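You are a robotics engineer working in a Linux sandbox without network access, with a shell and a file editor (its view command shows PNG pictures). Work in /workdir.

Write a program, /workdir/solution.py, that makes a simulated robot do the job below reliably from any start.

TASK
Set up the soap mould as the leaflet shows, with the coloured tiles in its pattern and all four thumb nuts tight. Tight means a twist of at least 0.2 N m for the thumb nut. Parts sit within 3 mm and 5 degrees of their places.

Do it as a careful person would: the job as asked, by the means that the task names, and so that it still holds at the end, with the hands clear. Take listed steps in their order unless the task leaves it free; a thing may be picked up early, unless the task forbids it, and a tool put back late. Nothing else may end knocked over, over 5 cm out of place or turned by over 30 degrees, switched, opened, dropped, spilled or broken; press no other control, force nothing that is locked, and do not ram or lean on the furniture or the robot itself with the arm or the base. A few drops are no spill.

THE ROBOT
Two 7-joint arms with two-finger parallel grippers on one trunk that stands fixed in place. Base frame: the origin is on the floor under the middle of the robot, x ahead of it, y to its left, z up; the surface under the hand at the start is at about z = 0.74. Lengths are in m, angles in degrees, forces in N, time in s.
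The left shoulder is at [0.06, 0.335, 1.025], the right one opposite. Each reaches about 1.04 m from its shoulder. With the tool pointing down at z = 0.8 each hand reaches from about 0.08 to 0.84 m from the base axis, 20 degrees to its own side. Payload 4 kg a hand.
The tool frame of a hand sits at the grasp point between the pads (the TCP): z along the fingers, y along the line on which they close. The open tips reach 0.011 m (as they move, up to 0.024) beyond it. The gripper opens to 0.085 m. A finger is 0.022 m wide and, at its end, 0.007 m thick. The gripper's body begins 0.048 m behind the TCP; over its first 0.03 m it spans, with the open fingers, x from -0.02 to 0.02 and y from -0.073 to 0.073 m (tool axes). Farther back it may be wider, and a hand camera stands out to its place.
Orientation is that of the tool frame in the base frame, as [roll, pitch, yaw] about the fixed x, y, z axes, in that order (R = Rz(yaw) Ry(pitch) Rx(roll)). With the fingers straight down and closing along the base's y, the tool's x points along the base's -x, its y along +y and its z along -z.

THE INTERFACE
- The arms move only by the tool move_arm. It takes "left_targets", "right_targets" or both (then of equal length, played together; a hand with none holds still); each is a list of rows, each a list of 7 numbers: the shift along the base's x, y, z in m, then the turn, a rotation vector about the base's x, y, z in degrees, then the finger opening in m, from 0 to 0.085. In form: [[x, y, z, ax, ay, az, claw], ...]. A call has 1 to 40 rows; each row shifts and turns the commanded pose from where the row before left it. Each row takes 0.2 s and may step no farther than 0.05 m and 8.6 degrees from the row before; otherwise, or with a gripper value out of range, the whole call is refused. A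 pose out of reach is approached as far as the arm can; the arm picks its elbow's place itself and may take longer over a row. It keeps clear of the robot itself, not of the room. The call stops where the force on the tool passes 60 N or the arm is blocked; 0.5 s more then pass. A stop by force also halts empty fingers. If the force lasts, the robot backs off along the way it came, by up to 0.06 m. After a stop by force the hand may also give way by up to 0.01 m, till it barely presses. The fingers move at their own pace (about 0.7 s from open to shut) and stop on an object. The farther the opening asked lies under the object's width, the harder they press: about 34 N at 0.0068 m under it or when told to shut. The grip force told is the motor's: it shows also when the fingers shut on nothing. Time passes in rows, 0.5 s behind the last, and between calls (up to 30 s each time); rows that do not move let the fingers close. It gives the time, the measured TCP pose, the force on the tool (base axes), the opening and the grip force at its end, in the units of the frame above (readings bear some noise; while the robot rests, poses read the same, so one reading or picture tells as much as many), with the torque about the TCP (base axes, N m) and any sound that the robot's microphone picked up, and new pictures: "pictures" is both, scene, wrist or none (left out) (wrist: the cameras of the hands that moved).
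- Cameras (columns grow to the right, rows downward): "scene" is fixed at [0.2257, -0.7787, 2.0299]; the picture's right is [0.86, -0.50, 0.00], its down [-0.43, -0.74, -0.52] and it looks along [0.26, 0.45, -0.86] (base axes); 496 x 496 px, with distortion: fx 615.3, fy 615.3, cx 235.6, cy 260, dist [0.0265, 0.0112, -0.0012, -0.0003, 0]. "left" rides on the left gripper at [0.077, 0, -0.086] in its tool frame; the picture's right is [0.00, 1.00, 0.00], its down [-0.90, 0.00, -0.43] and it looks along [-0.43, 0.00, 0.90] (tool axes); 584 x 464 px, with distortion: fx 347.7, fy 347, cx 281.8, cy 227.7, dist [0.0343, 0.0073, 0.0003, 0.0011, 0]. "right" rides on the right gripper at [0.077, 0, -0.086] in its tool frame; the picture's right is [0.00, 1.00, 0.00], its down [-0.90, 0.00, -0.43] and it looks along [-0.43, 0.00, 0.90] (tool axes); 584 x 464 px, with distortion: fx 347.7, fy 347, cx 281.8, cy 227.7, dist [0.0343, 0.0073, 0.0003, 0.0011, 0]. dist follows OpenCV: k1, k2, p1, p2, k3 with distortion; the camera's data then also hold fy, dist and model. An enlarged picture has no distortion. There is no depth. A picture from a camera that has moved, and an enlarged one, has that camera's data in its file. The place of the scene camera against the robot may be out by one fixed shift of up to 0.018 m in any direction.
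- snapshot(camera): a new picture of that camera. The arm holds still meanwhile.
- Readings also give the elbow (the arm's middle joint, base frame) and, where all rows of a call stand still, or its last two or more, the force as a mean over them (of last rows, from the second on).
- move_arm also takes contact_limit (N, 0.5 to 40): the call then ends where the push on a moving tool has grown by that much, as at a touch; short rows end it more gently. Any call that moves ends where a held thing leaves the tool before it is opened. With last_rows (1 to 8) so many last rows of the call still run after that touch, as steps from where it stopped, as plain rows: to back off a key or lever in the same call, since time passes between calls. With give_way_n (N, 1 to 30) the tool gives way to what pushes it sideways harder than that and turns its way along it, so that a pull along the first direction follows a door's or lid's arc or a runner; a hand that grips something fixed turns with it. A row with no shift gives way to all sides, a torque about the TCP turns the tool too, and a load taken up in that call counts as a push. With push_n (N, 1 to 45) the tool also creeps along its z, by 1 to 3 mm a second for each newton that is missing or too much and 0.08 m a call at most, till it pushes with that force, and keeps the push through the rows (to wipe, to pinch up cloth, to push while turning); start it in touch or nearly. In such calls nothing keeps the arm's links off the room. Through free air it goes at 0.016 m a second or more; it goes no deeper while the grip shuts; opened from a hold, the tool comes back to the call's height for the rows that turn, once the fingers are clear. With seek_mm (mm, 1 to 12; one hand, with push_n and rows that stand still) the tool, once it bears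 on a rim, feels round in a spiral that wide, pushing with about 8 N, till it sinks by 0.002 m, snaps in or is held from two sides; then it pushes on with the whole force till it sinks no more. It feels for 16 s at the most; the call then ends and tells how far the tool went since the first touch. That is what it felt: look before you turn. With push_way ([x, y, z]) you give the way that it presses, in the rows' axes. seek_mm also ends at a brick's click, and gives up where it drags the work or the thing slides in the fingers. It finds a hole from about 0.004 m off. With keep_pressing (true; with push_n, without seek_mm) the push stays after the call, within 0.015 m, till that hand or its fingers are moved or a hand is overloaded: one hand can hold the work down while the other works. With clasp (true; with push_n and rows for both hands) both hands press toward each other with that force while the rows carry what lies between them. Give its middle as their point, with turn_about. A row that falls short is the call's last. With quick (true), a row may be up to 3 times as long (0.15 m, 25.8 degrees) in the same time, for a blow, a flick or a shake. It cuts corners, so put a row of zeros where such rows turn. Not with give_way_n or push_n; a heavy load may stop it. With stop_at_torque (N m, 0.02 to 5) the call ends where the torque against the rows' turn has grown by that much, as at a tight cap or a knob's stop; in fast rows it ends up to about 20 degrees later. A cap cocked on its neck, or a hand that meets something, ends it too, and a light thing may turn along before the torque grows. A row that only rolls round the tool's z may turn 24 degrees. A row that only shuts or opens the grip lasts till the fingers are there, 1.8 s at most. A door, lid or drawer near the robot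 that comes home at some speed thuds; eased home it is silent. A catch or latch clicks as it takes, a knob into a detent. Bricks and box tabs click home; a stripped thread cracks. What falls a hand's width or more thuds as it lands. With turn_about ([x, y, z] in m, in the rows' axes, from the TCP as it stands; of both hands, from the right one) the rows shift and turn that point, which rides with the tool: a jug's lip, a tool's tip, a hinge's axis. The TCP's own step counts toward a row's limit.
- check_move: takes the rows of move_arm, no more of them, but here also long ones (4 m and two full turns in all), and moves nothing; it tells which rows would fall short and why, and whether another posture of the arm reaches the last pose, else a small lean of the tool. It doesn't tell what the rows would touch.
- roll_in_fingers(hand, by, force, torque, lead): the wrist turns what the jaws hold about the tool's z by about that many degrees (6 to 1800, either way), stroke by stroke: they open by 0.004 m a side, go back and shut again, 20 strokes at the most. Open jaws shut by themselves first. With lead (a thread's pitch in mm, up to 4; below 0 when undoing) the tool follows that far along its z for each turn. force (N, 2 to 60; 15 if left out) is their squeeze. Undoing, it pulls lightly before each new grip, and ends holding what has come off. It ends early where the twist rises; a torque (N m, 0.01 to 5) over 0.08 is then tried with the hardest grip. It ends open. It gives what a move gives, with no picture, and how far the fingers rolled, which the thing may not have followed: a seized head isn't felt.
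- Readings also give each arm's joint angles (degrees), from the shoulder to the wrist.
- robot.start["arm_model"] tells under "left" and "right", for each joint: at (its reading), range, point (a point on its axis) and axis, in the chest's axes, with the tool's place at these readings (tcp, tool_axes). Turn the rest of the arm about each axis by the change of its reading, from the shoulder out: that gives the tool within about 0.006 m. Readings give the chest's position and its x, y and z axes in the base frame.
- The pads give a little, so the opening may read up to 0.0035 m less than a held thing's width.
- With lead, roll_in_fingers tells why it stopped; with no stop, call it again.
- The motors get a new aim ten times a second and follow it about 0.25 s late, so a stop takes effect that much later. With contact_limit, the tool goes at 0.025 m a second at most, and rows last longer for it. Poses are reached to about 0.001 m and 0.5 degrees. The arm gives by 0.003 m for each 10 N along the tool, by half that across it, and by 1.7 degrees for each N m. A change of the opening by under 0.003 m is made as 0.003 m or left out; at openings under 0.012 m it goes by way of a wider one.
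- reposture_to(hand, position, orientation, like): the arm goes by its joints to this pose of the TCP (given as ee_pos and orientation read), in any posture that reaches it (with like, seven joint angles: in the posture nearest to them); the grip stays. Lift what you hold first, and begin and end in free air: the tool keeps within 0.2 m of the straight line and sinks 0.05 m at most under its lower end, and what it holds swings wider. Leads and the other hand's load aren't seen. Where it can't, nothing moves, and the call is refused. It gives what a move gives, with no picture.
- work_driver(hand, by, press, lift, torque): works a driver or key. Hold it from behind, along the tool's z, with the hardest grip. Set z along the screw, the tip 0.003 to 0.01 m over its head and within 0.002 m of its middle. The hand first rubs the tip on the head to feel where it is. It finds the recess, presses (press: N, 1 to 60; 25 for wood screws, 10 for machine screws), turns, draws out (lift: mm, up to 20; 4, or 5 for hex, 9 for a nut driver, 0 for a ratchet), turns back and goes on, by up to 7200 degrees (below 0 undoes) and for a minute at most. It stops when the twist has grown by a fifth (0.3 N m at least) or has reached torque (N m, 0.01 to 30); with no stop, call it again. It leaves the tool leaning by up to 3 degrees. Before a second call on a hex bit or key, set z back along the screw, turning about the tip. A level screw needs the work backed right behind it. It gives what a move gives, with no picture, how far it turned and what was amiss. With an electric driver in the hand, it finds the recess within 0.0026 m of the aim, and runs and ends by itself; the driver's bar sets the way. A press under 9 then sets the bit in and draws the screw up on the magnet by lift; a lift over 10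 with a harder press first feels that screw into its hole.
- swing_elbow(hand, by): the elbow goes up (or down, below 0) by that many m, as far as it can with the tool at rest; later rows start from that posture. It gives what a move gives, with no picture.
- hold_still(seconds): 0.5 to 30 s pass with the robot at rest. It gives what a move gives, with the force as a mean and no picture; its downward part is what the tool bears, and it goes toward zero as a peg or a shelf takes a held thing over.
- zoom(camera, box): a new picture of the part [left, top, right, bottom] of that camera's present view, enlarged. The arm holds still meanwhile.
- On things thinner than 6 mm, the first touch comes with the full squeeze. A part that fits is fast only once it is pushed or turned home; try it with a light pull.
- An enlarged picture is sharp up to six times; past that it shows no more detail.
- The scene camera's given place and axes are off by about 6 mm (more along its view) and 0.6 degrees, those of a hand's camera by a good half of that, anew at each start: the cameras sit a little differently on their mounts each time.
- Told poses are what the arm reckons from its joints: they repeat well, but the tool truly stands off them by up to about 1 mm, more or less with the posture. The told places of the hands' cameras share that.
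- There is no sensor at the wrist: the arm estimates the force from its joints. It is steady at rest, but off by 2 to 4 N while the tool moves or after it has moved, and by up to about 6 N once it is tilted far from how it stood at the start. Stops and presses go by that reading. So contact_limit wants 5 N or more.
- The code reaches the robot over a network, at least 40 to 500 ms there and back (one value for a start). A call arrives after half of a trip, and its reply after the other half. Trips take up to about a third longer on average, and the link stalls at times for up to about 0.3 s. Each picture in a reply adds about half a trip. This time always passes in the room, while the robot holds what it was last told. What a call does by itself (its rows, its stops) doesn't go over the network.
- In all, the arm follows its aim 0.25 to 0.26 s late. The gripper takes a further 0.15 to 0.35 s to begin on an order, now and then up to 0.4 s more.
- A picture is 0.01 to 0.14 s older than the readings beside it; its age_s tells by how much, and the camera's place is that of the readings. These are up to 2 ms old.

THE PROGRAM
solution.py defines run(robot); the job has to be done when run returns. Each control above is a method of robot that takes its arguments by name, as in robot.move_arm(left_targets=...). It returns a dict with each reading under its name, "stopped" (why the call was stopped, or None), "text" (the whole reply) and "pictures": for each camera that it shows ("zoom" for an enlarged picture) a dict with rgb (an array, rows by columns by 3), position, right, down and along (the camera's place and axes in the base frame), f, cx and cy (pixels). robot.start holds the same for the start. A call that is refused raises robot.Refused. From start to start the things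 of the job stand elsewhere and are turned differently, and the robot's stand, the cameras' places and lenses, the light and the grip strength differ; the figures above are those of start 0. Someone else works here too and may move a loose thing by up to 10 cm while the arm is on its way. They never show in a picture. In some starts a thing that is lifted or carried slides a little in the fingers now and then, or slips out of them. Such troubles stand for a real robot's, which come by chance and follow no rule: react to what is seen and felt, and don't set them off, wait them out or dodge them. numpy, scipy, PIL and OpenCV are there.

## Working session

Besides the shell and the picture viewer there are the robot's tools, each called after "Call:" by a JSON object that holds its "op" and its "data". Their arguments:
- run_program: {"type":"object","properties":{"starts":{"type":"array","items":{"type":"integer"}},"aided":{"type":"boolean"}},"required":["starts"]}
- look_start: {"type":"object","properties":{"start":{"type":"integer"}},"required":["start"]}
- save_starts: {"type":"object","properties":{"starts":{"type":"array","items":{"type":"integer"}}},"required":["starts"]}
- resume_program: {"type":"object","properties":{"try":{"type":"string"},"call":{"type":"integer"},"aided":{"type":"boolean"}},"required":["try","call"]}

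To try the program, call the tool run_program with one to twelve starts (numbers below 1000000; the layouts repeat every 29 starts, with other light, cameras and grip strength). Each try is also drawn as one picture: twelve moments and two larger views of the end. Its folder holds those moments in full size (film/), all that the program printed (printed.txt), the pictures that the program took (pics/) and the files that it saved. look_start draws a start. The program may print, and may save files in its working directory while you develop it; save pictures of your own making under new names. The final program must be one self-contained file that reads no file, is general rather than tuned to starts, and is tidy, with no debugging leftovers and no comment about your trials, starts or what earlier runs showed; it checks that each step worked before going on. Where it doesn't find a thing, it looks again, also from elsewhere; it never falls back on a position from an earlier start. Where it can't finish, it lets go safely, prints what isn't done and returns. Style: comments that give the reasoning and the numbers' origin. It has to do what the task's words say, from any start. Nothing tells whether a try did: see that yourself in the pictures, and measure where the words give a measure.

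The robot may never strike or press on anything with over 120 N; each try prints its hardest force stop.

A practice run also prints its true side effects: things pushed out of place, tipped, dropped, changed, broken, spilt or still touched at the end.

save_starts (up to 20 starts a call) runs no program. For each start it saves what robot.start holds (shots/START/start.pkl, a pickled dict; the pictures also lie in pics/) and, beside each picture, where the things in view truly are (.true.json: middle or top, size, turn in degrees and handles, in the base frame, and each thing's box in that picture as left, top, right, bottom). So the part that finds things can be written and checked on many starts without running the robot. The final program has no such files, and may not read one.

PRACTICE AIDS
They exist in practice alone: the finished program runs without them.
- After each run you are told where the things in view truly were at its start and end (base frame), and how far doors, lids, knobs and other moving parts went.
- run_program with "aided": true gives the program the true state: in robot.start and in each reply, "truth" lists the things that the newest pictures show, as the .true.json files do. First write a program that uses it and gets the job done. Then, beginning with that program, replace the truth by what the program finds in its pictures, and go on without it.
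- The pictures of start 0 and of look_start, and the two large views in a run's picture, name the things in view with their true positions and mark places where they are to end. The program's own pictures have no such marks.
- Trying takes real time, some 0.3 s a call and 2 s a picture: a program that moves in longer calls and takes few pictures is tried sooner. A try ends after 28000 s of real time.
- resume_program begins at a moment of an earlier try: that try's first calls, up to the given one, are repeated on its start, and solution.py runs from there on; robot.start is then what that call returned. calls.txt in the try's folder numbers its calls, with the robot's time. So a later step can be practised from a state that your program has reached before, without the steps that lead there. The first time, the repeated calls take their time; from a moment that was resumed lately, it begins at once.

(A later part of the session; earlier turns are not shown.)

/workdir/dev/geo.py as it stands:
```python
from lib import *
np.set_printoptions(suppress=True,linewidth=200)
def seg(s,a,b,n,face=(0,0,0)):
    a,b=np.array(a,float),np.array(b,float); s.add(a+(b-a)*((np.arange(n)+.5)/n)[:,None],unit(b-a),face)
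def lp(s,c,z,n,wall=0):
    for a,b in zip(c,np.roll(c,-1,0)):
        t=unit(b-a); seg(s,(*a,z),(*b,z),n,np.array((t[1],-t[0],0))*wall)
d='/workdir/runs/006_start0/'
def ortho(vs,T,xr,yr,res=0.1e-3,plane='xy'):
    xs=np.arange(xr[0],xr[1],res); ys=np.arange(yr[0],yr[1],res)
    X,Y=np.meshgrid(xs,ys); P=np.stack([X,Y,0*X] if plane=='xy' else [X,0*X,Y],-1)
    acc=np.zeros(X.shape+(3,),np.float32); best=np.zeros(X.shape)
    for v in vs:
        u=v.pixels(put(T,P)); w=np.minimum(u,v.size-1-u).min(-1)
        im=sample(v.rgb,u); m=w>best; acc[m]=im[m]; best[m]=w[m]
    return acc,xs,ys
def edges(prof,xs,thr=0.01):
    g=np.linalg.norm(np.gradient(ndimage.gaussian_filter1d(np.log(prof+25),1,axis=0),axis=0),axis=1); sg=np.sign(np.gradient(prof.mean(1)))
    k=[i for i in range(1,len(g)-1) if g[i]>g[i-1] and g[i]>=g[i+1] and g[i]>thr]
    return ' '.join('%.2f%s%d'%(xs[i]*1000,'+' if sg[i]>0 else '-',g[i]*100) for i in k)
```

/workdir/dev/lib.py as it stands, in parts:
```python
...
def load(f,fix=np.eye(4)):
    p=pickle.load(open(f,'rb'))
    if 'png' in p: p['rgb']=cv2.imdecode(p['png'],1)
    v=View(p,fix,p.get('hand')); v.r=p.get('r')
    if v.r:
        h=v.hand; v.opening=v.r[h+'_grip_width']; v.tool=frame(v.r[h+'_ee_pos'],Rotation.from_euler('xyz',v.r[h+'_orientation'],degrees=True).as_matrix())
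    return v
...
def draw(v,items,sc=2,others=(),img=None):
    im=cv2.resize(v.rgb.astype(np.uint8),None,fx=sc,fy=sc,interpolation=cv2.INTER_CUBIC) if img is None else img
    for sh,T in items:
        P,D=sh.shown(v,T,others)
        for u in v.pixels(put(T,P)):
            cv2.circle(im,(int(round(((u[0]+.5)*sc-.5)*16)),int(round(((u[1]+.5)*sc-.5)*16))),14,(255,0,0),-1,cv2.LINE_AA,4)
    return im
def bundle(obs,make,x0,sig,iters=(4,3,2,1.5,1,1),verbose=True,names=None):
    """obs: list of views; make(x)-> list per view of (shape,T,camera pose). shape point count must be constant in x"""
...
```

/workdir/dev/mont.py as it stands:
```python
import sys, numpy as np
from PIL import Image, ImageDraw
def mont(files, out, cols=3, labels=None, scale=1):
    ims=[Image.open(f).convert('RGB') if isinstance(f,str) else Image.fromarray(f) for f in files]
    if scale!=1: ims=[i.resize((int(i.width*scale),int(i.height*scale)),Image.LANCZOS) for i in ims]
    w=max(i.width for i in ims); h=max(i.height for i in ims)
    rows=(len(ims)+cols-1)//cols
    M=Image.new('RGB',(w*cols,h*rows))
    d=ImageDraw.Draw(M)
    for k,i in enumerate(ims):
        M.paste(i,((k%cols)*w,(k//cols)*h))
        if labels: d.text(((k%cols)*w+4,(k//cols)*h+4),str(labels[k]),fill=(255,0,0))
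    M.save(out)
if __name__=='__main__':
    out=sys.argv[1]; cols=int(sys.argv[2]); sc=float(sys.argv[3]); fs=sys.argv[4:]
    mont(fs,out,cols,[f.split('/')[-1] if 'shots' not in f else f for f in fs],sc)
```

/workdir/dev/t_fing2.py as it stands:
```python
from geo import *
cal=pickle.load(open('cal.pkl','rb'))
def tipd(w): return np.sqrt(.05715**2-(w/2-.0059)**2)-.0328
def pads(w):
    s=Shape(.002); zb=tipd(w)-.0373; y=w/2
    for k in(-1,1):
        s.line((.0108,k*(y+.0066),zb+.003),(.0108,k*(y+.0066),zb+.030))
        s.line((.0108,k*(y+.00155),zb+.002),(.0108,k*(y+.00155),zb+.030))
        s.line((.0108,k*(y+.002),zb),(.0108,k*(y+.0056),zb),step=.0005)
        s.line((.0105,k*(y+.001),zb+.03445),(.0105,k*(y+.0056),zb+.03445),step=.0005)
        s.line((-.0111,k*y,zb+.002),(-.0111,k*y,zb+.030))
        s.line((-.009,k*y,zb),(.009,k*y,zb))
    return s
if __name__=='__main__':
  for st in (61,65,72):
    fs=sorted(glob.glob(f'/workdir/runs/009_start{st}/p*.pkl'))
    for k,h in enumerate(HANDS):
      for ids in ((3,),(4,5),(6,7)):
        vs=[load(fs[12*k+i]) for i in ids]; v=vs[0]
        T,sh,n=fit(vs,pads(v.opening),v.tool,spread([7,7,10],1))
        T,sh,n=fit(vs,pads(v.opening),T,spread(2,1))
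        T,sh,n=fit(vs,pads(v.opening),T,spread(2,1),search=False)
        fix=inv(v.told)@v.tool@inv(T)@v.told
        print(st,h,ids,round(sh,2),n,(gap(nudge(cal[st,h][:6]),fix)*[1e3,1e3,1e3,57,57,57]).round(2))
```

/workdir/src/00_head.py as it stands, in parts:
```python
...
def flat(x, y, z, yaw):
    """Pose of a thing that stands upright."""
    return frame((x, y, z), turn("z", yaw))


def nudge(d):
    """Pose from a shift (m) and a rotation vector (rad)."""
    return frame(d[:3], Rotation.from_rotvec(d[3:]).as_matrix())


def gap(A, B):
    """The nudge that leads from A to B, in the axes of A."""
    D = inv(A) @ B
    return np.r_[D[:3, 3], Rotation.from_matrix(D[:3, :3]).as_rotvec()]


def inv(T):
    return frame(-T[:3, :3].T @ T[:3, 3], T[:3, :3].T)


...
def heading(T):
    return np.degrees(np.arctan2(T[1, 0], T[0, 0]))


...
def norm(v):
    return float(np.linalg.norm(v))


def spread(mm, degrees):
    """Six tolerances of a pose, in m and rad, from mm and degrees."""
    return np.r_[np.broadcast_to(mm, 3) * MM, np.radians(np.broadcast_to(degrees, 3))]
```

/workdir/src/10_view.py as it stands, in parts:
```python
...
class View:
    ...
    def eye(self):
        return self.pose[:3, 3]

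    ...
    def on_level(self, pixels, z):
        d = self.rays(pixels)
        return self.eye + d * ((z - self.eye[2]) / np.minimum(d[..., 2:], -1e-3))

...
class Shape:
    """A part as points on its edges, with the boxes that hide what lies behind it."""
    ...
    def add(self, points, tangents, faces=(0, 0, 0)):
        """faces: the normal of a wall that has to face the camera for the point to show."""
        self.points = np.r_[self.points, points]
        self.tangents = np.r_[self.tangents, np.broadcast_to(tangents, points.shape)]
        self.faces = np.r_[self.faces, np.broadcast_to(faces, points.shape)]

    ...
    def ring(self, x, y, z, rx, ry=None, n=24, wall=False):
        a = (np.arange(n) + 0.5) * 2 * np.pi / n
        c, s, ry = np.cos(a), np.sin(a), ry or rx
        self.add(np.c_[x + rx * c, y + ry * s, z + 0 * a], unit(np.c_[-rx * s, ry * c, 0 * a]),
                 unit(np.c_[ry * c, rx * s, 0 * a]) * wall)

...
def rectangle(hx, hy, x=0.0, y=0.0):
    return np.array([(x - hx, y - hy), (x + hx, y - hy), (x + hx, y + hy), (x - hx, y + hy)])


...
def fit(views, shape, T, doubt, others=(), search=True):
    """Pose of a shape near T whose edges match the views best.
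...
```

```bash
cd /workdir && ls runs/006_start0 runs/007_start0 && python - <<'E'
import json
d=json.load(open('shots/0/pics/000_scene.true.json')) if False else None
import glob
print(glob.glob('shots/0/*')+glob.glob('shots/0/pics/*'))
for f in glob.glob('shots/0/**/*.true.json',recursive=True):
    d=json.load(open(f)); print(f); 
    for t in (d if isinstance(d,list) else d.get('things',d)): print('  ',t)
E
```

```text
runs/006_start0:
blue0.pkl
blue0.png
blue1.pkl
blue1.png
br0.pkl
br0.png
br1.pkl
br1.png
br2.pkl
br2.png
br3.pkl
br3.png
br4.pkl
br4.png
brz0.pkl
brz0.png
brz1.pkl
brz1.png
brz2.pkl
brz2.png
brz3.pkl
brz3.png
brz4.pkl
brz4.png
calls.txt
film
film.png
fing0.pkl
fing0.png
fing20.pkl
fing20.png
fing40.pkl
fing40.png
fing85.pkl
fing85.png
green0.pkl
green0.png
green1.pkl
green1.png
nut0.pkl
nut0.png
nut1.pkl
nut1.png
pics
pink0.pkl
pink0.png
pink1.pkl
pink1.png
printed.txt
rack0.pkl
rack0.png
rack1.pkl
rack1.png
rack2.pkl
rack2.png
rack3.pkl
rack3.png
rackz0.pkl
rackz0.png
rackz1.pkl
rackz1.png
rackz2.pkl
rackz2.png
rackz3.pkl
rackz3.png
side0.pkl
side0.png
side1.pkl
side1.png
side2.pkl
side2.png
side3.pkl
side3.png
sidez0.pkl
sidez0.png
sidez1.pkl
sidez1.png
sidez2.pkl
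sidez2.png
sidez3.pkl
sidez3.png
solution.py
yellow0.pkl
yellow0.png
yellow1.pkl
yellow1.png

runs/007_start0:
B.pkl
B.png
B00.pkl
B00.png
B01.pkl
B01.png
B02.pkl
B02.png
B10.pkl
B10.png
B11.pkl
B11.png
B12.pkl
B12.png
B20.pkl
B20.png
B21.pkl
B21.png
B22.pkl
B22.png
B30.pkl
B30.png
B31.pkl
B31.png
B32.pkl
B32.png
L.pkl
L.png
L0.pkl
L0.png
L1.pkl
L1.png
L2.pkl
L2.png
N.pkl
N.png
S.pkl
S.png
S0.pkl
S0.png
S1.pkl
S1.png
S2.pkl
S2.png
S3.pkl
S3.png
after.pkl
after.png
calls.txt
film
film.png
pics
printed.txt
solution.py
['shots/0/start.pkl', 'shots/0/pics', 'shots/0/pics/000_scene.png', 'shots/0/pics/000_left.json', 'shots/0/pics/000_left.png', 'shots/0/pics/000_scene.json', 'shots/0/pics/000_scene.true.json', 'shots/0/pics/000_right.true.json', 'shots/0/pics/000_right.png', 'shots/0/pics/000_left.true.json', 'shots/0/pics/000_right.json']
shots/0/pics/000_scene.true.json
   {'name': 'soap mould base', 'centre': [0.583, -0.012, 0.772], 'size': [0.264, 0.184, 0.065], 'yaw': 167.0, 'tilt': 0, 'foot_top_z': [0.74, 0.805], 'box': [137, 192, 258, 258]}
   {'name': 'mould tile', 'centre': [0.497, -0.527, 0.749], 'size': [0.04, 0.056, 0.019], 'yaw': 55.0, 'tilt': 0, 'foot_top_z': [0.74, 0.759], 'box': [265, 418, 293, 440]}
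   {'name': 'mould tile', 'centre': [0.671, -0.603, 0.749], 'size': [0.04, 0.056, 0.019], 'yaw': -153.0, 'tilt': 0, 'foot_top_z': [0.74, 0.759], 'box': [350, 403, 383, 434]}
   {'name': 'mould tile', 'centre': [0.742, -0.368, 0.749], 'size': [0.04, 0.056, 0.019], 'yaw': -177.0, 'tilt': 0, 'foot_top_z': [0.74, 0.759], 'box': [316, 303, 344, 331]}
   {'name': 'mould tile', 'centre': [0.656, -0.463, 0.749], 'size': [0.04, 0.056, 0.019], 'yaw': -55.0, 'tilt': 0, 'foot_top_z': [0.74, 0.759], 'box': [310, 353, 336, 383]}
   {'name': 'mould tile', 'centre': [0.594, -0.214, 0.749], 'size': [0.04, 0.056, 0.019], 'yaw': -95.0, 'tilt': 0, 'foot_top_z': [0.74, 0.759], 'box': [228, 283, 257, 307]}
   {'name': 'mould tile', 'centre': [0.84, -0.412, 0.749], 'size': [0.04, 0.056, 0.019], 'yaw': -33.0, 'tilt': 0, 'foot_top_z': [0.74, 0.759], 'box': [366, 300, 386, 324]}
   {'name': 'mould tile', 'centre': [0.809, -0.142, 0.749], 'size': [0.04, 0.056, 0.019], 'yaw': 132.0, 'tilt': 0, 'foot_top_z': [0.74, 0.759], 'box': [290, 223, 311, 246]}
   {'name': 'mould tile', 'centre': [0.716, -0.186, 0.749], 'size': [0.04, 0.056, 0.019], 'yaw': 157.0, 'tilt': 0, 'foot_top_z': [0.74, 0.759], 'box': [269, 252, 289, 275]}
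   {'name': 'grooved side', 'centre': [0.539, 0.249, 0.76], 'size': [0.24, 0.02, 0.04], 'yaw': -102.0, 'tilt': 0, 'foot_top_z': [0.74, 0.78], 'box': [120, 129, 150, 208]}
   {'name': 'grooved side', 'centre': [0.447, 0.309, 0.76], 'size': [0.24, 0.02, 0.04], 'yaw': -102.0, 'tilt': 0, 'foot_top_z': [0.74, 0.78], 'box': [79, 127, 108, 206]}
   {'name': 'end board', 'centre': [0.773, 0.401, 0.76], 'size': [0.01, 0.129, 0.04], 'yaw': 45.0, 'tilt': 0, 'foot_top_z': [0.74, 0.78], 'box': [163, 89, 208, 110]}
   {'name': 'end board', 'centre': [0.628, 0.467, 0.76], 'size': [0.01, 0.129, 0.04], 'yaw': -97.0, 'tilt': 0, 'foot_top_z': [0.74, 0.78], 'box': [105, 90, 152, 116]}
   {'name': 'short divider', 'centre': [0.704, 0.25, 0.768], 'size': [0.129, 0.004, 0.04], 'yaw': 0.0, 'tilt': 0, 'foot_top_z': [0.748, 0.788], 'box': [167, 127, 210, 156]}
   {'name': 'short divider', 'centre': [0.704, 0.208, 0.768], 'size': [0.129, 0.004, 0.04], 'yaw': 0.0, 'tilt': 0, 'foot_top_z': [0.748, 0.788], 'box': [174, 138, 218, 166]}
   {'name': 'short divider', 'centre': [0.704, 0.166, 0.768], 'size': [0.129, 0.004, 0.04], 'yaw': 0.0, 'tilt': 0, 'foot_top_z': [0.748, 0.788], 'box': [184, 148, 226, 170]}
shots/0/pics/000_right.true.json
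   {'name': 'soap mould base', 'centre': [0.583, -0.012, 0.772], 'size': [0.264, 0.184, 0.065], 'yaw': 167.0, 'tilt': 0, 'foot_top_z': [0.74, 0.805], 'box': [429, 118, 589, 370]}
   {'name': 'mould tile', 'centre': [0.497, -0.527, 0.749], 'size': [0.04, 0.056, 0.019], 'yaw': 55.0, 'tilt': 0, 'foot_top_z': [0.74, 0.759], 'box': [48, 150, 107, 212]}
   {'name': 'mould tile', 'centre': [0.671, -0.603, 0.749], 'size': [0.04, 0.056, 0.019], 'yaw': -153.0, 'tilt': 0, 'foot_top_z': [0.74, 0.759], 'box': [21, 289, 77, 331]}
   {'name': 'mould tile', 'centre': [0.742, -0.368, 0.749], 'size': [0.04, 0.056, 0.019], 'yaw': -177.0, 'tilt': 0, 'foot_top_z': [0.74, 0.759], 'box': [214, 336, 257, 364]}
   {'name': 'mould tile', 'centre': [0.656, -0.463, 0.749], 'size': [0.04, 0.056, 0.019], 'yaw': -55.0, 'tilt': 0, 'foot_top_z': [0.74, 0.759], 'box': [135, 276, 186, 322]}
   {'name': 'mould tile', 'centre': [0.594, -0.214, 0.749], 'size': [0.04, 0.056, 0.019], 'yaw': -95.0, 'tilt': 0, 'foot_top_z': [0.74, 0.759], 'box': [335, 235, 376, 280]}
   {'name': 'mould tile', 'centre': [0.84, -0.412, 0.749], 'size': [0.04, 0.056, 0.019], 'yaw': -33.0, 'tilt': 0, 'foot_top_z': [0.74, 0.759], 'box': [187, 382, 234, 416]}
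   {'name': 'mould tile', 'centre': [0.809, -0.142, 0.749], 'size': [0.04, 0.056, 0.019], 'yaw': 132.0, 'tilt': 0, 'foot_top_z': [0.74, 0.759], 'box': [369, 365, 415, 403]}
   {'name': 'mould tile', 'centre': [0.716, -0.186, 0.749], 'size': [0.04, 0.056, 0.019], 'yaw': 157.0, 'tilt': 0, 'foot_top_z': [0.74, 0.759], 'box': [343, 316, 395, 354]}
   {'name': 'grooved side', 'centre': [0.539, 0.249, 0.76], 'size': [0.24, 0.02, 0.04], 'yaw': -102.0, 'tilt': 0, 'foot_top_z': [0.74, 0.78]}
   {'name': 'grooved side', 'centre': [0.447, 0.309, 0.76], 'size': [0.24, 0.02, 0.04], 'yaw': -102.0, 'tilt': 0, 'foot_top_z': [0.74, 0.78]}
   {'name': 'end board', 'centre': [0.773, 0.401, 0.76], 'size': [0.01, 0.129, 0.04], 'yaw': 45.0, 'tilt': 0, 'foot_top_z': [0.74, 0.78]}
   {'name': 'end board', 'centre': [0.628, 0.467, 0.76], 'size': [0.01, 0.129, 0.04], 'yaw': -97.0, 'tilt': 0, 'foot_top_z': [0.74, 0.78]}
   {'name': 'short divider', 'centre': [0.704, 0.25, 0.768], 'size': [0.129, 0.004, 0.04], 'yaw': 0.0, 'tilt': 0, 'foot_top_z': [0.748, 0.788]}
   {'name': 'short divider', 'centre': [0.704, 0.208, 0.768], 'size': [0.129, 0.004, 0.04], 'yaw': 0.0, 'tilt': 0, 'foot_top_z': [0.748, 0.788]}
   {'name': 'short divider', 'centre': [0.704, 0.166, 0.768], 'size': [0.129, 0.004, 0.04], 'yaw': 0.0, 'tilt': 0, 'foot_top_z': [0.748, 0.788]}
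shots/0/pics/000_left.true.json
   {'name': 'soap mould base', 'centre': [0.583, -0.012, 0.772], 'size': [0.264, 0.184, 0.065], 'yaw': 167.0, 'tilt': 0, 'foot_top_z': [0.74, 0.805], 'box': [-16, 53, 218, 331]}
   {'name': 'mould tile', 'centre': [0.497, -0.527, 0.749], 'size': [0.04, 0.056, 0.019], 'yaw': 55.0, 'tilt': 0, 'foot_top_z': [0.74, 0.759]}
   {'name': 'mould tile', 'centre': [0.671, -0.603, 0.749], 'size': [0.04, 0.056, 0.019], 'yaw': -153.0, 'tilt': 0, 'foot_top_z': [0.74, 0.759]}
   {'name': 'mould tile', 'centre': [0.742, -0.368, 0.749], 'size': [0.04, 0.056, 0.019], 'yaw': -177.0, 'tilt': 0, 'foot_top_z': [0.74, 0.759]}
   {'name': 'mould tile', 'centre': [0.656, -0.463, 0.749], 'size': [0.04, 0.056, 0.019], 'yaw': -55.0, 'tilt': 0, 'foot_top_z': [0.74, 0.759]}
   {'name': 'mould tile', 'centre': [0.594, -0.214, 0.749], 'size': [0.04, 0.056, 0.019], 'yaw': -95.0, 'tilt': 0, 'foot_top_z': [0.74, 0.759]}
   {'name': 'mould tile', 'centre': [0.84, -0.412, 0.749], 'size': [0.04, 0.056, 0.019], 'yaw': -33.0, 'tilt': 0, 'foot_top_z': [0.74, 0.759]}
   {'name': 'mould tile', 'centre': [0.809, -0.142, 0.749], 'size': [0.04, 0.056, 0.019], 'yaw': 132.0, 'tilt': 0, 'foot_top_z': [0.74, 0.759], 'box': [24, 341, 71, 380]}
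   {'name': 'mould tile', 'centre': [0.716, -0.186, 0.749], 'size': [0.04, 0.056, 0.019], 'yaw': 157.0, 'tilt': 0, 'foot_top_z': [0.74, 0.759], 'box': [-22, 288, 23, 329]}
   {'name': 'grooved side', 'centre': [0.539, 0.249, 0.76], 'size': [0.24, 0.02, 0.04], 'yaw': -102.0, 'tilt': 0, 'foot_top_z': [0.74, 0.78], 'box': [240, 134, 489, 213]}
   {'name': 'grooved side', 'centre': [0.447, 0.309, 0.76], 'size': [0.24, 0.02, 0.04], 'yaw': -102.0, 'tilt': 0, 'foot_top_z': [0.74, 0.78], 'box': [304, 20, 591, 116]}
   {'name': 'end board', 'centre': [0.773, 0.401, 0.76], 'size': [0.01, 0.129, 0.04], 'yaw': 45.0, 'tilt': 0, 'foot_top_z': [0.74, 0.78], 'box': [470, 311, 523, 356]}
   {'name': 'end board', 'centre': [0.628, 0.467, 0.76], 'size': [0.01, 0.129, 0.04], 'yaw': -97.0, 'tilt': 0, 'foot_top_z': [0.74, 0.78], 'box': [517, 189, 587, 311]}
   {'name': 'short divider', 'centre': [0.704, 0.25, 0.768], 'size': [0.129, 0.004, 0.04], 'yaw': 0.0, 'tilt': 0, 'foot_top_z': [0.748, 0.788], 'box': [342, 255, 361, 363]}
   {'name': 'short divider', 'centre': [0.704, 0.208, 0.768], 'size': [0.129, 0.004, 0.04], 'yaw': 0.0, 'tilt': 0, 'foot_top_z': [0.748, 0.788], 'box': [310, 255, 321, 363]}
   {'name': 'short divider', 'centre': [0.704, 0.166, 0.768], 'size': [0.129, 0.004, 0.04], 'yaw': 0.0, 'tilt': 0, 'foot_top_z': [0.748, 0.788], 'box': [277, 255, 281, 363]}
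```

```bash
cd /workdir/runs/006_start0 && python ../../dev/mont.py ../../dev/v/a.png 4 0.7 pink0.png yellow0.png green0.png blue0.png pink1.png yellow1.png green1.png blue1.png nut0.png nut1.png rack1.png rack3.png
```

```text
(no output)
```

View /workdir/dev/v/a.png

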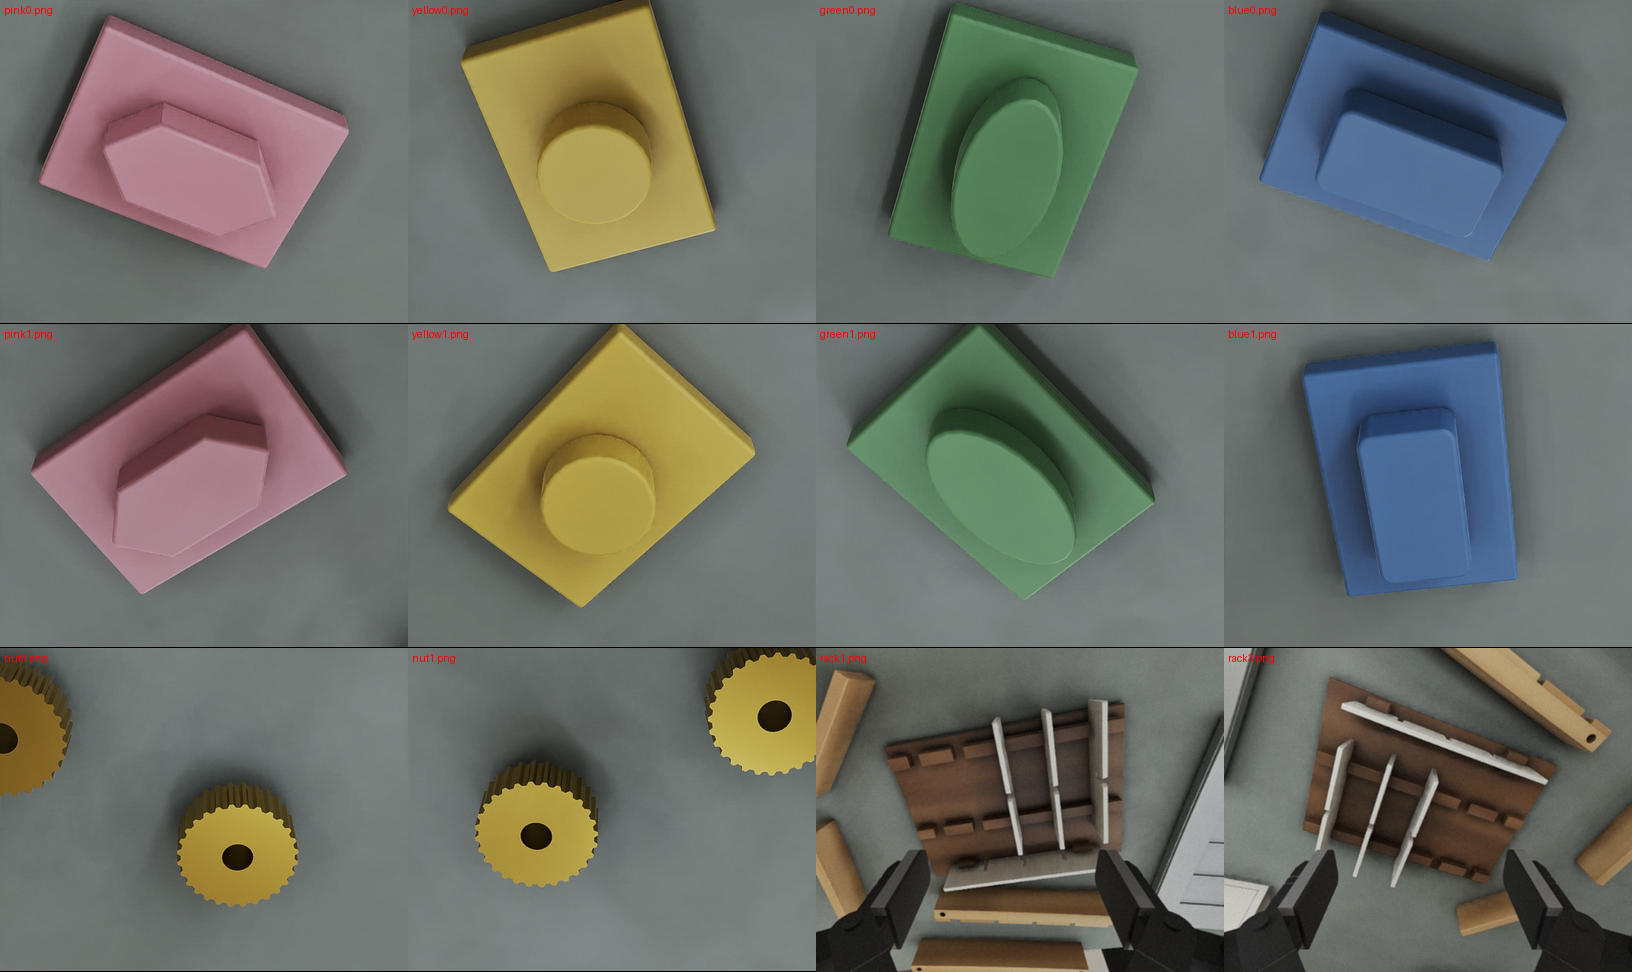

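```bash
cd /workdir/dev && cat > t_tile.py <<'E'
from t_fing2 import *
vs=[load(d+f'br{i}.pkl') for i in range(5)]
for v in vs: v.pose=inv(v.tool)@v.told
T=np.eye(4)
for db,se in ((spread([7,7,10],1),True),(spread(2,1),True),(spread(2,1),False)): T,sh,n=fit(vs,pads(vs[0].opening),T,db,search=se)
M=vs[0].pose; fix=inv(M)@inv(T)@M; print(sh,n,(gap(np.eye(4),fix)*[1e3,1e3,1e3,57,57,57]).round(2))
import json
tr=json.load(open('/workdir/shots/0/pics/000_scene.true.json'))
tr=[t for t in (tr if isinstance(tr,list) else tr['things']) if 'tile' in t['name']]
def tile(kind,a,b,t,h,bx,by,bc):
    s=Shape(.003); c=rectangle(a,b)
    lp(s,c,t,14); lp(s,c,0,14,1)
    if kind in('yellow','green'): s.ring(0,0,h,bx,by,n=40); s.ring(0,0,t,bx,by,n=40,wall=True)
    else:
        c=rectangle(bx,by) if kind=='blue' else np.array([(bx,-bc),(bx,bc),(0,by),(-bx,bc),(-bx,-bc),(0,-by)])
        lp(s,c,h,8); lp(s,c,t,8,1)
    return s
ims=[]
for kind,g in (('pink',(.0105,.019,.0095)),('yellow',(.0115,.0115,0)),('green',(.0105,.02,0)),('blue',(.01,.018,0))):
    vs=[load(d+f'{kind}{i}.pkl',fix) for i in (0,1)]
    c=vs[0].on_level(vs[0].size/2,.75); t=min(tr,key=lambda t:norm(t['centre'][:2]-c[:2]))
    g0=np.r_[.02,.028,.008,.019,g]
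    T,sh,n=fit(vs,tile(kind,*g0),flat(*t['centre'][:2],.74,t['yaw']),spread([2,2,1],[0,0,2]))
    def make(x): return [(tile(kind,*x[4:11]),flat(*x[:4]),v.told@fix@nudge(x[11:17]*s)) for v,s in zip(vs,(1,-1))]
    x=bundle(vs,make,np.r_[T[:3,3],heading(T),g0,np.zeros(6)],np.r_[.002,.002,.0005,1,[.002]*7,spread(.5,.05)],iters=(8,8,6,4,3,2,2))
    print(kind,t['centre'],t['yaw'],x[:4].round(4),(x[4:14]*1000).round(2))
    ims+=[draw(v,[m[:2]],1) for v,m in zip(vs,make(x))]
vs=[load(d+f'nut{i}.pkl',fix) for i in (0,1)]
def nut(R,h,r):
    s=Shape(.003); s.ring(0,0,h,R,n=60); s.ring(0,0,h,r,n=24); s.ring(0,0,0,R,n=60,wall=True); return s
c=vs[0].on_level(np.array([338.,298]),.754)
def make(x): return [(nut(*x[4:7]),flat(*x[:4]),v.told@fix@nudge(x[7:13]*s)) for v,s in zip(vs,(1,-1))]
x=bundle(vs,make,np.r_[c[:2],.74,0,.0133,.014,.0034,np.zeros(6)],np.r_[.002,.002,.0005,.001,[.002]*3,spread(.5,.05)],iters=(8,8,6,4,3,2,2))
print(x[:3],x[4:10]*1000); ims+=[draw(v,[m[:2]],1) for v,m in zip(vs,make(x))]
mont(ims,'v/a.png',4,scale=.7)
E
python t_tile.py
```

```text
0.7074626865671642 670 [ 3.77  3.31 10.33 -0.   -0.31  0.38]
med|res| [0.21, 0.47]
pink [0.594, -0.214, 0.749] -95.0 [  0.5939  -0.2143   0.7411 -95.2019] [20.22 28.26  6.83 17.69  9.6  19.9  11.25  0.44  1.09 -0.29]
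med|res| [0.34, 0.23]
yellow [0.716, -0.186, 0.749] 157.0 [  0.7155  -0.1862   0.7406 156.9638] [20.24 28.31  6.86 17.64 11.84 11.84 -0.   -0.11 -0.54  0.49]
med|res| [0.42, 0.31]
green [0.742, -0.368, 0.749] -177.0 [   0.7416   -0.3685    0.7403 -177.518 ] [20.24 28.19  7.09 17.87 10.35 19.82  0.    0.36 -0.15  0.12]
med|res| [0.29, 0.22]
blue [0.671, -0.603, 0.749] -153.0 [   0.6699   -0.603     0.7406 -153.2047] [20.32 28.26  6.83 17.71 10.04 17.72  0.   -0.49 -1.14  0.28]
med|res| [0.34, 0.44]
[ 0.47843888 -0.28616835  0.73947401] [12.31029066 17.02689956  3.29294637 -0.48122399  0.77689907 -0.67359067]
```

View /workdir/dev/v/a.png

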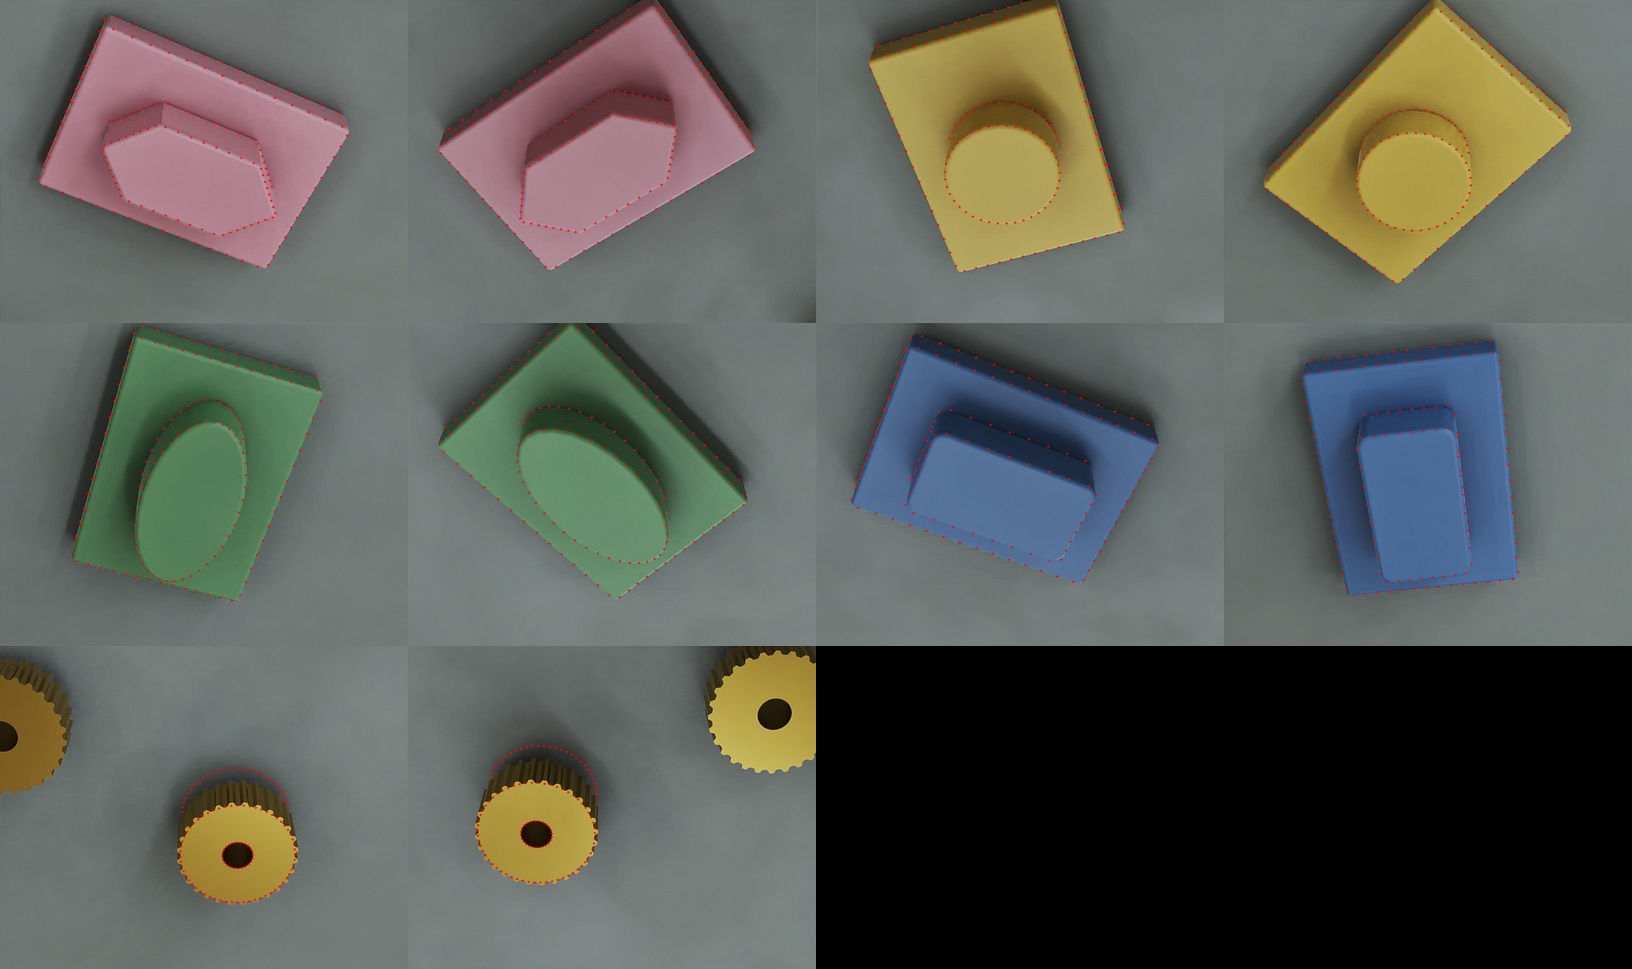

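```bash
cd /workdir && python - <<'E'
import json,glob,collections
S=collections.defaultdict(list)
for f in glob.glob('shots/*/pics/*.true.json'):
    d=json.load(open(f))
    for t in (d if isinstance(d,list) else d['things']): S[t['name']].append((f,t))
for k,v in S.items(): print(k,len(v),collections.Counter(tuple(t['size']) for f,t in v).most_common(4),collections.Counter(tuple(t['foot_top_z']) for f,t in v).most_common(4))
for n in range(29):
    d=json.load(open(f'shots/{n}/pics/000_scene.true.json')); d=d if isinstance(d,list) else d['things']
    b=d[0]; g=lambda s:[t for t in d if s in t['name']]
    print(n,b['centre'][:2],b['yaw'],'sides',[(*t['centre'][:2],t['yaw']) for t in g('side')],'ends',[(*t['centre'][:2],t['yaw']) for t in g('end')],'div',[(*t['centre'][:2],t['yaw']) for t in g('short')][1:2])
E
```

```text
soap mould base 87 [((0.264, 0.184, 0.065), 87)] [((0.74, 0.805), 87)]
mould tile 696 [((0.04, 0.056, 0.019), 696)] [((0.74, 0.759), 696)]
grooved side 174 [((0.24, 0.02, 0.04), 174)] [((0.74, 0.78), 174)]
end board 174 [((0.01, 0.129, 0.04), 174)] [((0.74, 0.78), 105), ((0.748, 0.788), 36), ((0.74, 0.75), 12), ((0.74, 0.79), 9)]
short divider 261 [((0.129, 0.004, 0.04), 261)] [((0.748, 0.788), 261)]
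0 [0.583, -0.012] 167.0 sides [(0.539, 0.249, -102.0), (0.447, 0.309, -102.0)] ends [(0.773, 0.401, 45.0), (0.628, 0.467, -97.0)] div [(0.704, 0.208, 0.0)]
1 [0.683, -0.061] 88.0 sides [(0.494, 0.074, 90.0), (0.423, 0.156, 102.0)] ends [(0.62, 0.453, 132.0), (0.481, 0.423, 159.0)] div [(0.649, 0.199, 3.0)]
2 [0.633, -0.021] 90.0 sides [(0.438, 0.279, -89.0), (0.375, 0.303, 92.0)] ends [(0.507, 0.465, -82.0), (0.719, 0.207, -178.0)] div [(0.594, 0.216, 1.0)]
3 [0.537, 0.015] 3.0 sides [(0.497, 0.263, -88.0), (0.439, 0.295, 89.0)] ends [(0.536, 0.336, 177.0), (0.755, -0.095, 175.0)] div [(0.675, 0.215, -15.0)]
4 [0.632, 0.004] -73.0 sides [(0.508, 0.32, 92.0), (0.421, 0.214, -74.0)] ends [(0.686, 0.461, -14.0), (0.685, 0.349, -80.0)] div [(0.7, 0.266, 10.0)]
5 [0.544, 0.057] 176.0 sides [(0.547, 0.406, -92.0), (0.423, 0.436, 81.0)] ends [(0.586, 0.56, -80.0), (0.704, 0.357, -85.0)] div [(0.712, 0.274, 5.0)]
6 [0.735, 0.068] -90.0 sides [(0.568, 0.364, -90.0), (0.513, 0.265, -82.0)] ends [(0.877, 0.458, -161.0), (0.595, 0.534, 104.0)] div [(0.754, 0.308, 0.0)]
7 [0.54, -0.05] -90.0 sides [(0.499, 0.304, -93.0), (0.363, 0.185, 84.0)] ends [(0.57, 0.45, 88.0), (0.67, 0.286, -88.0)] div [(0.672, 0.202, 2.0)]
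8 [0.491, 0.14] 6.0 sides [(0.446, 0.515, 90.0), (0.394, 0.437, -87.0)] ends [(0.547, 0.554, 80.0), (0.611, 0.42, -91.0)] div [(0.609, 0.336, -1.0)]
9 [0.689, -0.042] 10.0 sides [(0.526, 0.248, -89.0), (0.455, 0.229, 95.0)] ends [(0.776, 0.369, 50.0), (0.599, 0.103, 91.0)] div [(0.688, 0.219, -1.0)]
10 [0.565, 0.1] 9.0 sides [(0.44, 0.37, -90.0), (0.377, 0.364, -97.0)] ends [(0.647, 0.538, -13.0), (0.593, 0.429, -71.0)] div [(0.62, 0.349, 19.0)]
11 [0.59, -0.05] -90.0 sides [(0.51, 0.281, -92.0), (0.43, 0.255, 103.0)] ends [(0.771, 0.374, -159.0), (0.66, 0.398, -15.0)] div [(0.658, 0.222, -1.0)]
12 [0.533, 0.065] -97.0 sides [(0.482, 0.366, -91.0), (0.375, 0.381, 105.0)] ends [(0.652, 0.456, -92.0), (0.46, 0.552, -90.0)] div [(0.649, 0.329, -2.0)]
13 [0.698, -0.012] -94.0 sides [(0.477, 0.274, -94.0), (0.549, 0.316, 99.0)] ends [(0.787, 0.449, 155.0), (0.75, 0.347, -108.0)] div [(0.723, 0.267, -18.0)]
14 [0.524, -0.07] -90.0 sides [(0.434, 0.204, -96.0), (0.36, 0.311, -96.0)] ends [(0.633, 0.446, -39.0), (0.542, 0.095, -91.0)] div [(0.62, 0.255, 15.0)]
15 [0.568, 0.068] -24.0 sides [(0.43, 0.348, -92.0), (0.366, 0.461, 95.0)] ends [(0.626, 0.531, 103.0), (0.502, 0.32, -172.0)] div [(0.665, 0.338, 4.0)]
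16 [0.675, 0.131] 175.0 sides [(0.536, 0.422, -93.0), (0.487, 0.522, 90.0)] ends [(0.742, 0.511, -52.0), (0.67, 0.586, -48.0)] div [(0.741, 0.333, 5.0)]
17 [0.623, 0.023] 87.0 sides [(0.544, 0.448, 94.0), (0.455, 0.336, 81.0)] ends [(0.815, 0.448, -87.0), (0.734, 0.488, 83.0)] div [(0.76, 0.266, 4.0)]
18 [0.611, -0.119] -90.0 sides [(0.485, 0.212, -81.0), (0.402, 0.154, 86.0)] ends [(0.643, 0.25, -78.0), (0.625, 0.425, -6.0)] div [(0.669, 0.126, 12.0)]
19 [0.673, -0.104] -82.0 sides [(0.531, 0.08, -88.0), (0.479, 0.17, 86.0)] ends [(0.707, 0.271, -92.0), (0.634, 0.361, 115.0)] div [(0.702, 0.144, -2.0)]
20 [0.572, 0.044] -49.0 sides [(0.531, 0.353, -87.0), (0.477, 0.382, 83.0)] ends [(0.696, 0.558, -127.0), (0.76, 0.18, 178.0)] div [(0.681, 0.343, -4.0)]
21 [0.635, -0.051] -86.0 sides [(0.46, 0.228, -98.0), (0.399, 0.156, -90.0)] ends [(0.67, 0.339, 9.0), (0.56, 0.434, -59.0)] div [(0.619, 0.194, 1.0)]
22 [0.632, -0.045] -85.0 sides [(0.439, 0.118, 92.0), (0.48, 0.25, 90.0)] ends [(0.669, 0.441, -171.0), (0.754, 0.261, 4.0)] div [(0.641, 0.228, -11.0)]
23 [0.571, -0.001] -84.0 sides [(0.499, 0.424, 100.0), (0.432, 0.286, -90.0)] ends [(0.702, 0.456, -107.0), (0.597, 0.506, 6.0)] div [(0.697, 0.236, -4.0)]
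24 [0.539, 0.104] -173.0 sides [(0.47, 0.402, -89.0), (0.405, 0.372, 84.0)] ends [(0.714, 0.532, -86.0), (0.747, 0.207, 135.0)] div [(0.644, 0.359, -5.0)]
25 [0.649, 0.073] -90.0 sides [(0.486, 0.403, -61.0), (0.389, 0.334, 88.0)] ends [(0.503, 0.138, -11.0), (0.666, 0.503, -82.0)] div [(0.712, 0.337, 10.0)]
26 [0.46, 0.049] 172.0 sides [(0.278, 0.174, -89.0), (0.343, 0.395, -95.0)] ends [(0.505, 0.485, 146.0), (0.541, 0.38, -75.0)] div [(0.562, 0.298, 15.0)]
27 [0.578, -0.089] -95.0 sides [(0.483, 0.2, -90.0), (0.402, 0.269, 89.0)] ends [(0.721, 0.313, -174.0), (0.448, 0.202, -6.0)] div [(0.623, 0.189, 0.0)]
28 [0.71, -0.053] -85.0 sides [(0.572, 0.292, -98.0), (0.5, 0.292, 89.0)] ends [(0.763, 0.318, -96.0), (0.874, 0.015, -10.0)] div [(0.75, 0.191, -6.0)]
```

```bash
cd /workdir && python - <<'E'
import pickle,glob
seen=set()
for f in glob.glob('runs/00[89]*/p*.pkl')+glob.glob('runs/00[89]*/start.pkl')+glob.glob('runs/00[67]*/*.pkl'):
    p=pickle.load(open(f,'rb')); r=p.get('r',p) if isinstance(p,dict) else {}
    for t in r.get('truth',[]) or []:
        k=(t['name'],tuple(t.get('size',())),tuple(t.get('foot_top_z',())))
        if k not in seen and not any(s in t['name'] for s in('tile','end board','side')): seen.add(k); print(f,t)
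E
ls runs/007_start0/pics | head -30; ls runs/003_start0 runs/004_start0 runs/005_start0
```

```text
runs/009_start65/p0008.pkl {'name': 'soap mould base', 'centre': [0.54, -0.05, 0.772], 'size': [0.264, 0.184, 0.065], 'yaw': -90.0, 'tilt': 0, 'foot_top_z': [0.74, 0.805]}
runs/009_start65/p0008.pkl {'name': 'short divider', 'centre': [0.671, 0.244, 0.768], 'size': [0.129, 0.004, 0.04], 'yaw': 2.0, 'tilt': 0, 'foot_top_z': [0.748, 0.788]}
000_left.json
000_left.png
000_right.json
000_right.png
000_scene.json
000_scene.png
004_right.json
004_right.png
005_zoom.json
005_zoom.png
006_zoom.json
006_zoom.png
007_zoom.json
007_zoom.png
008_zoom.json
008_zoom.png
009_zoom.json
009_zoom.png
010_zoom.json
010_zoom.png
011_zoom.json
011_zoom.png
012_zoom.json
012_zoom.png
013_zoom.json
013_zoom.png
014_zoom.json
014_zoom.png
015_zoom.json
015_zoom.png
runs/003_start0:
calls.txt
film
film.png
l2.pkl
l2.png
pics
printed.txt
r1.pkl
r1.png
r1z.pkl
r1z.png
r2.pkl
r2.png
solution.py
zs.pkl
zs.png

runs/004_start0:
a1.pkl
a1.png
a2.pkl
a2.png
a3.pkl
a3.png
a4.pkl
a4.png
a5.pkl
a5.png
a6.pkl
a6.png
b1.pkl
b1.png
b2.pkl
b2.png
b3.pkl
b3.png
b4.pkl
b4.png
b5.pkl
b5.png
b6.pkl
b6.png
calls.txt
film
film.png
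l2.pkl
l2.png
l3.pkl
l3.png
pics
printed.txt
r2.pkl
r2.png
r3.pkl
r3.png
solution.py

runs/005_start0:
calls.txt
film
film.png
pics
printed.txt
solution.py
```

View /workdir/runs/007_start0/N.png

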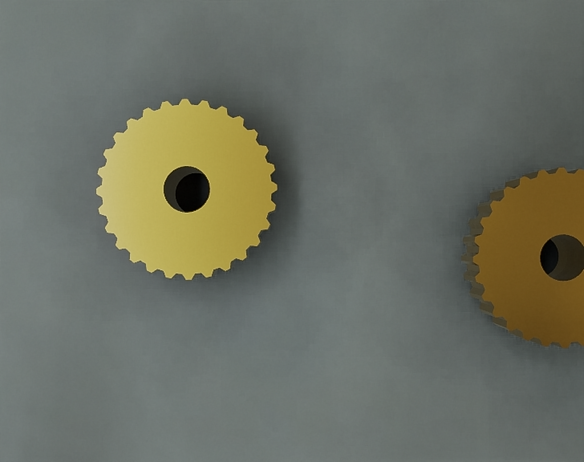

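```bash
cd /workdir
python dev/mont.py dev/v/a.png 4 0.95 $(for n in 1 6 9 13 16 19 26 28 3 15 17 20; do echo shots/$n/pics/000_scene.png; done)
```

```text
(no output)
```

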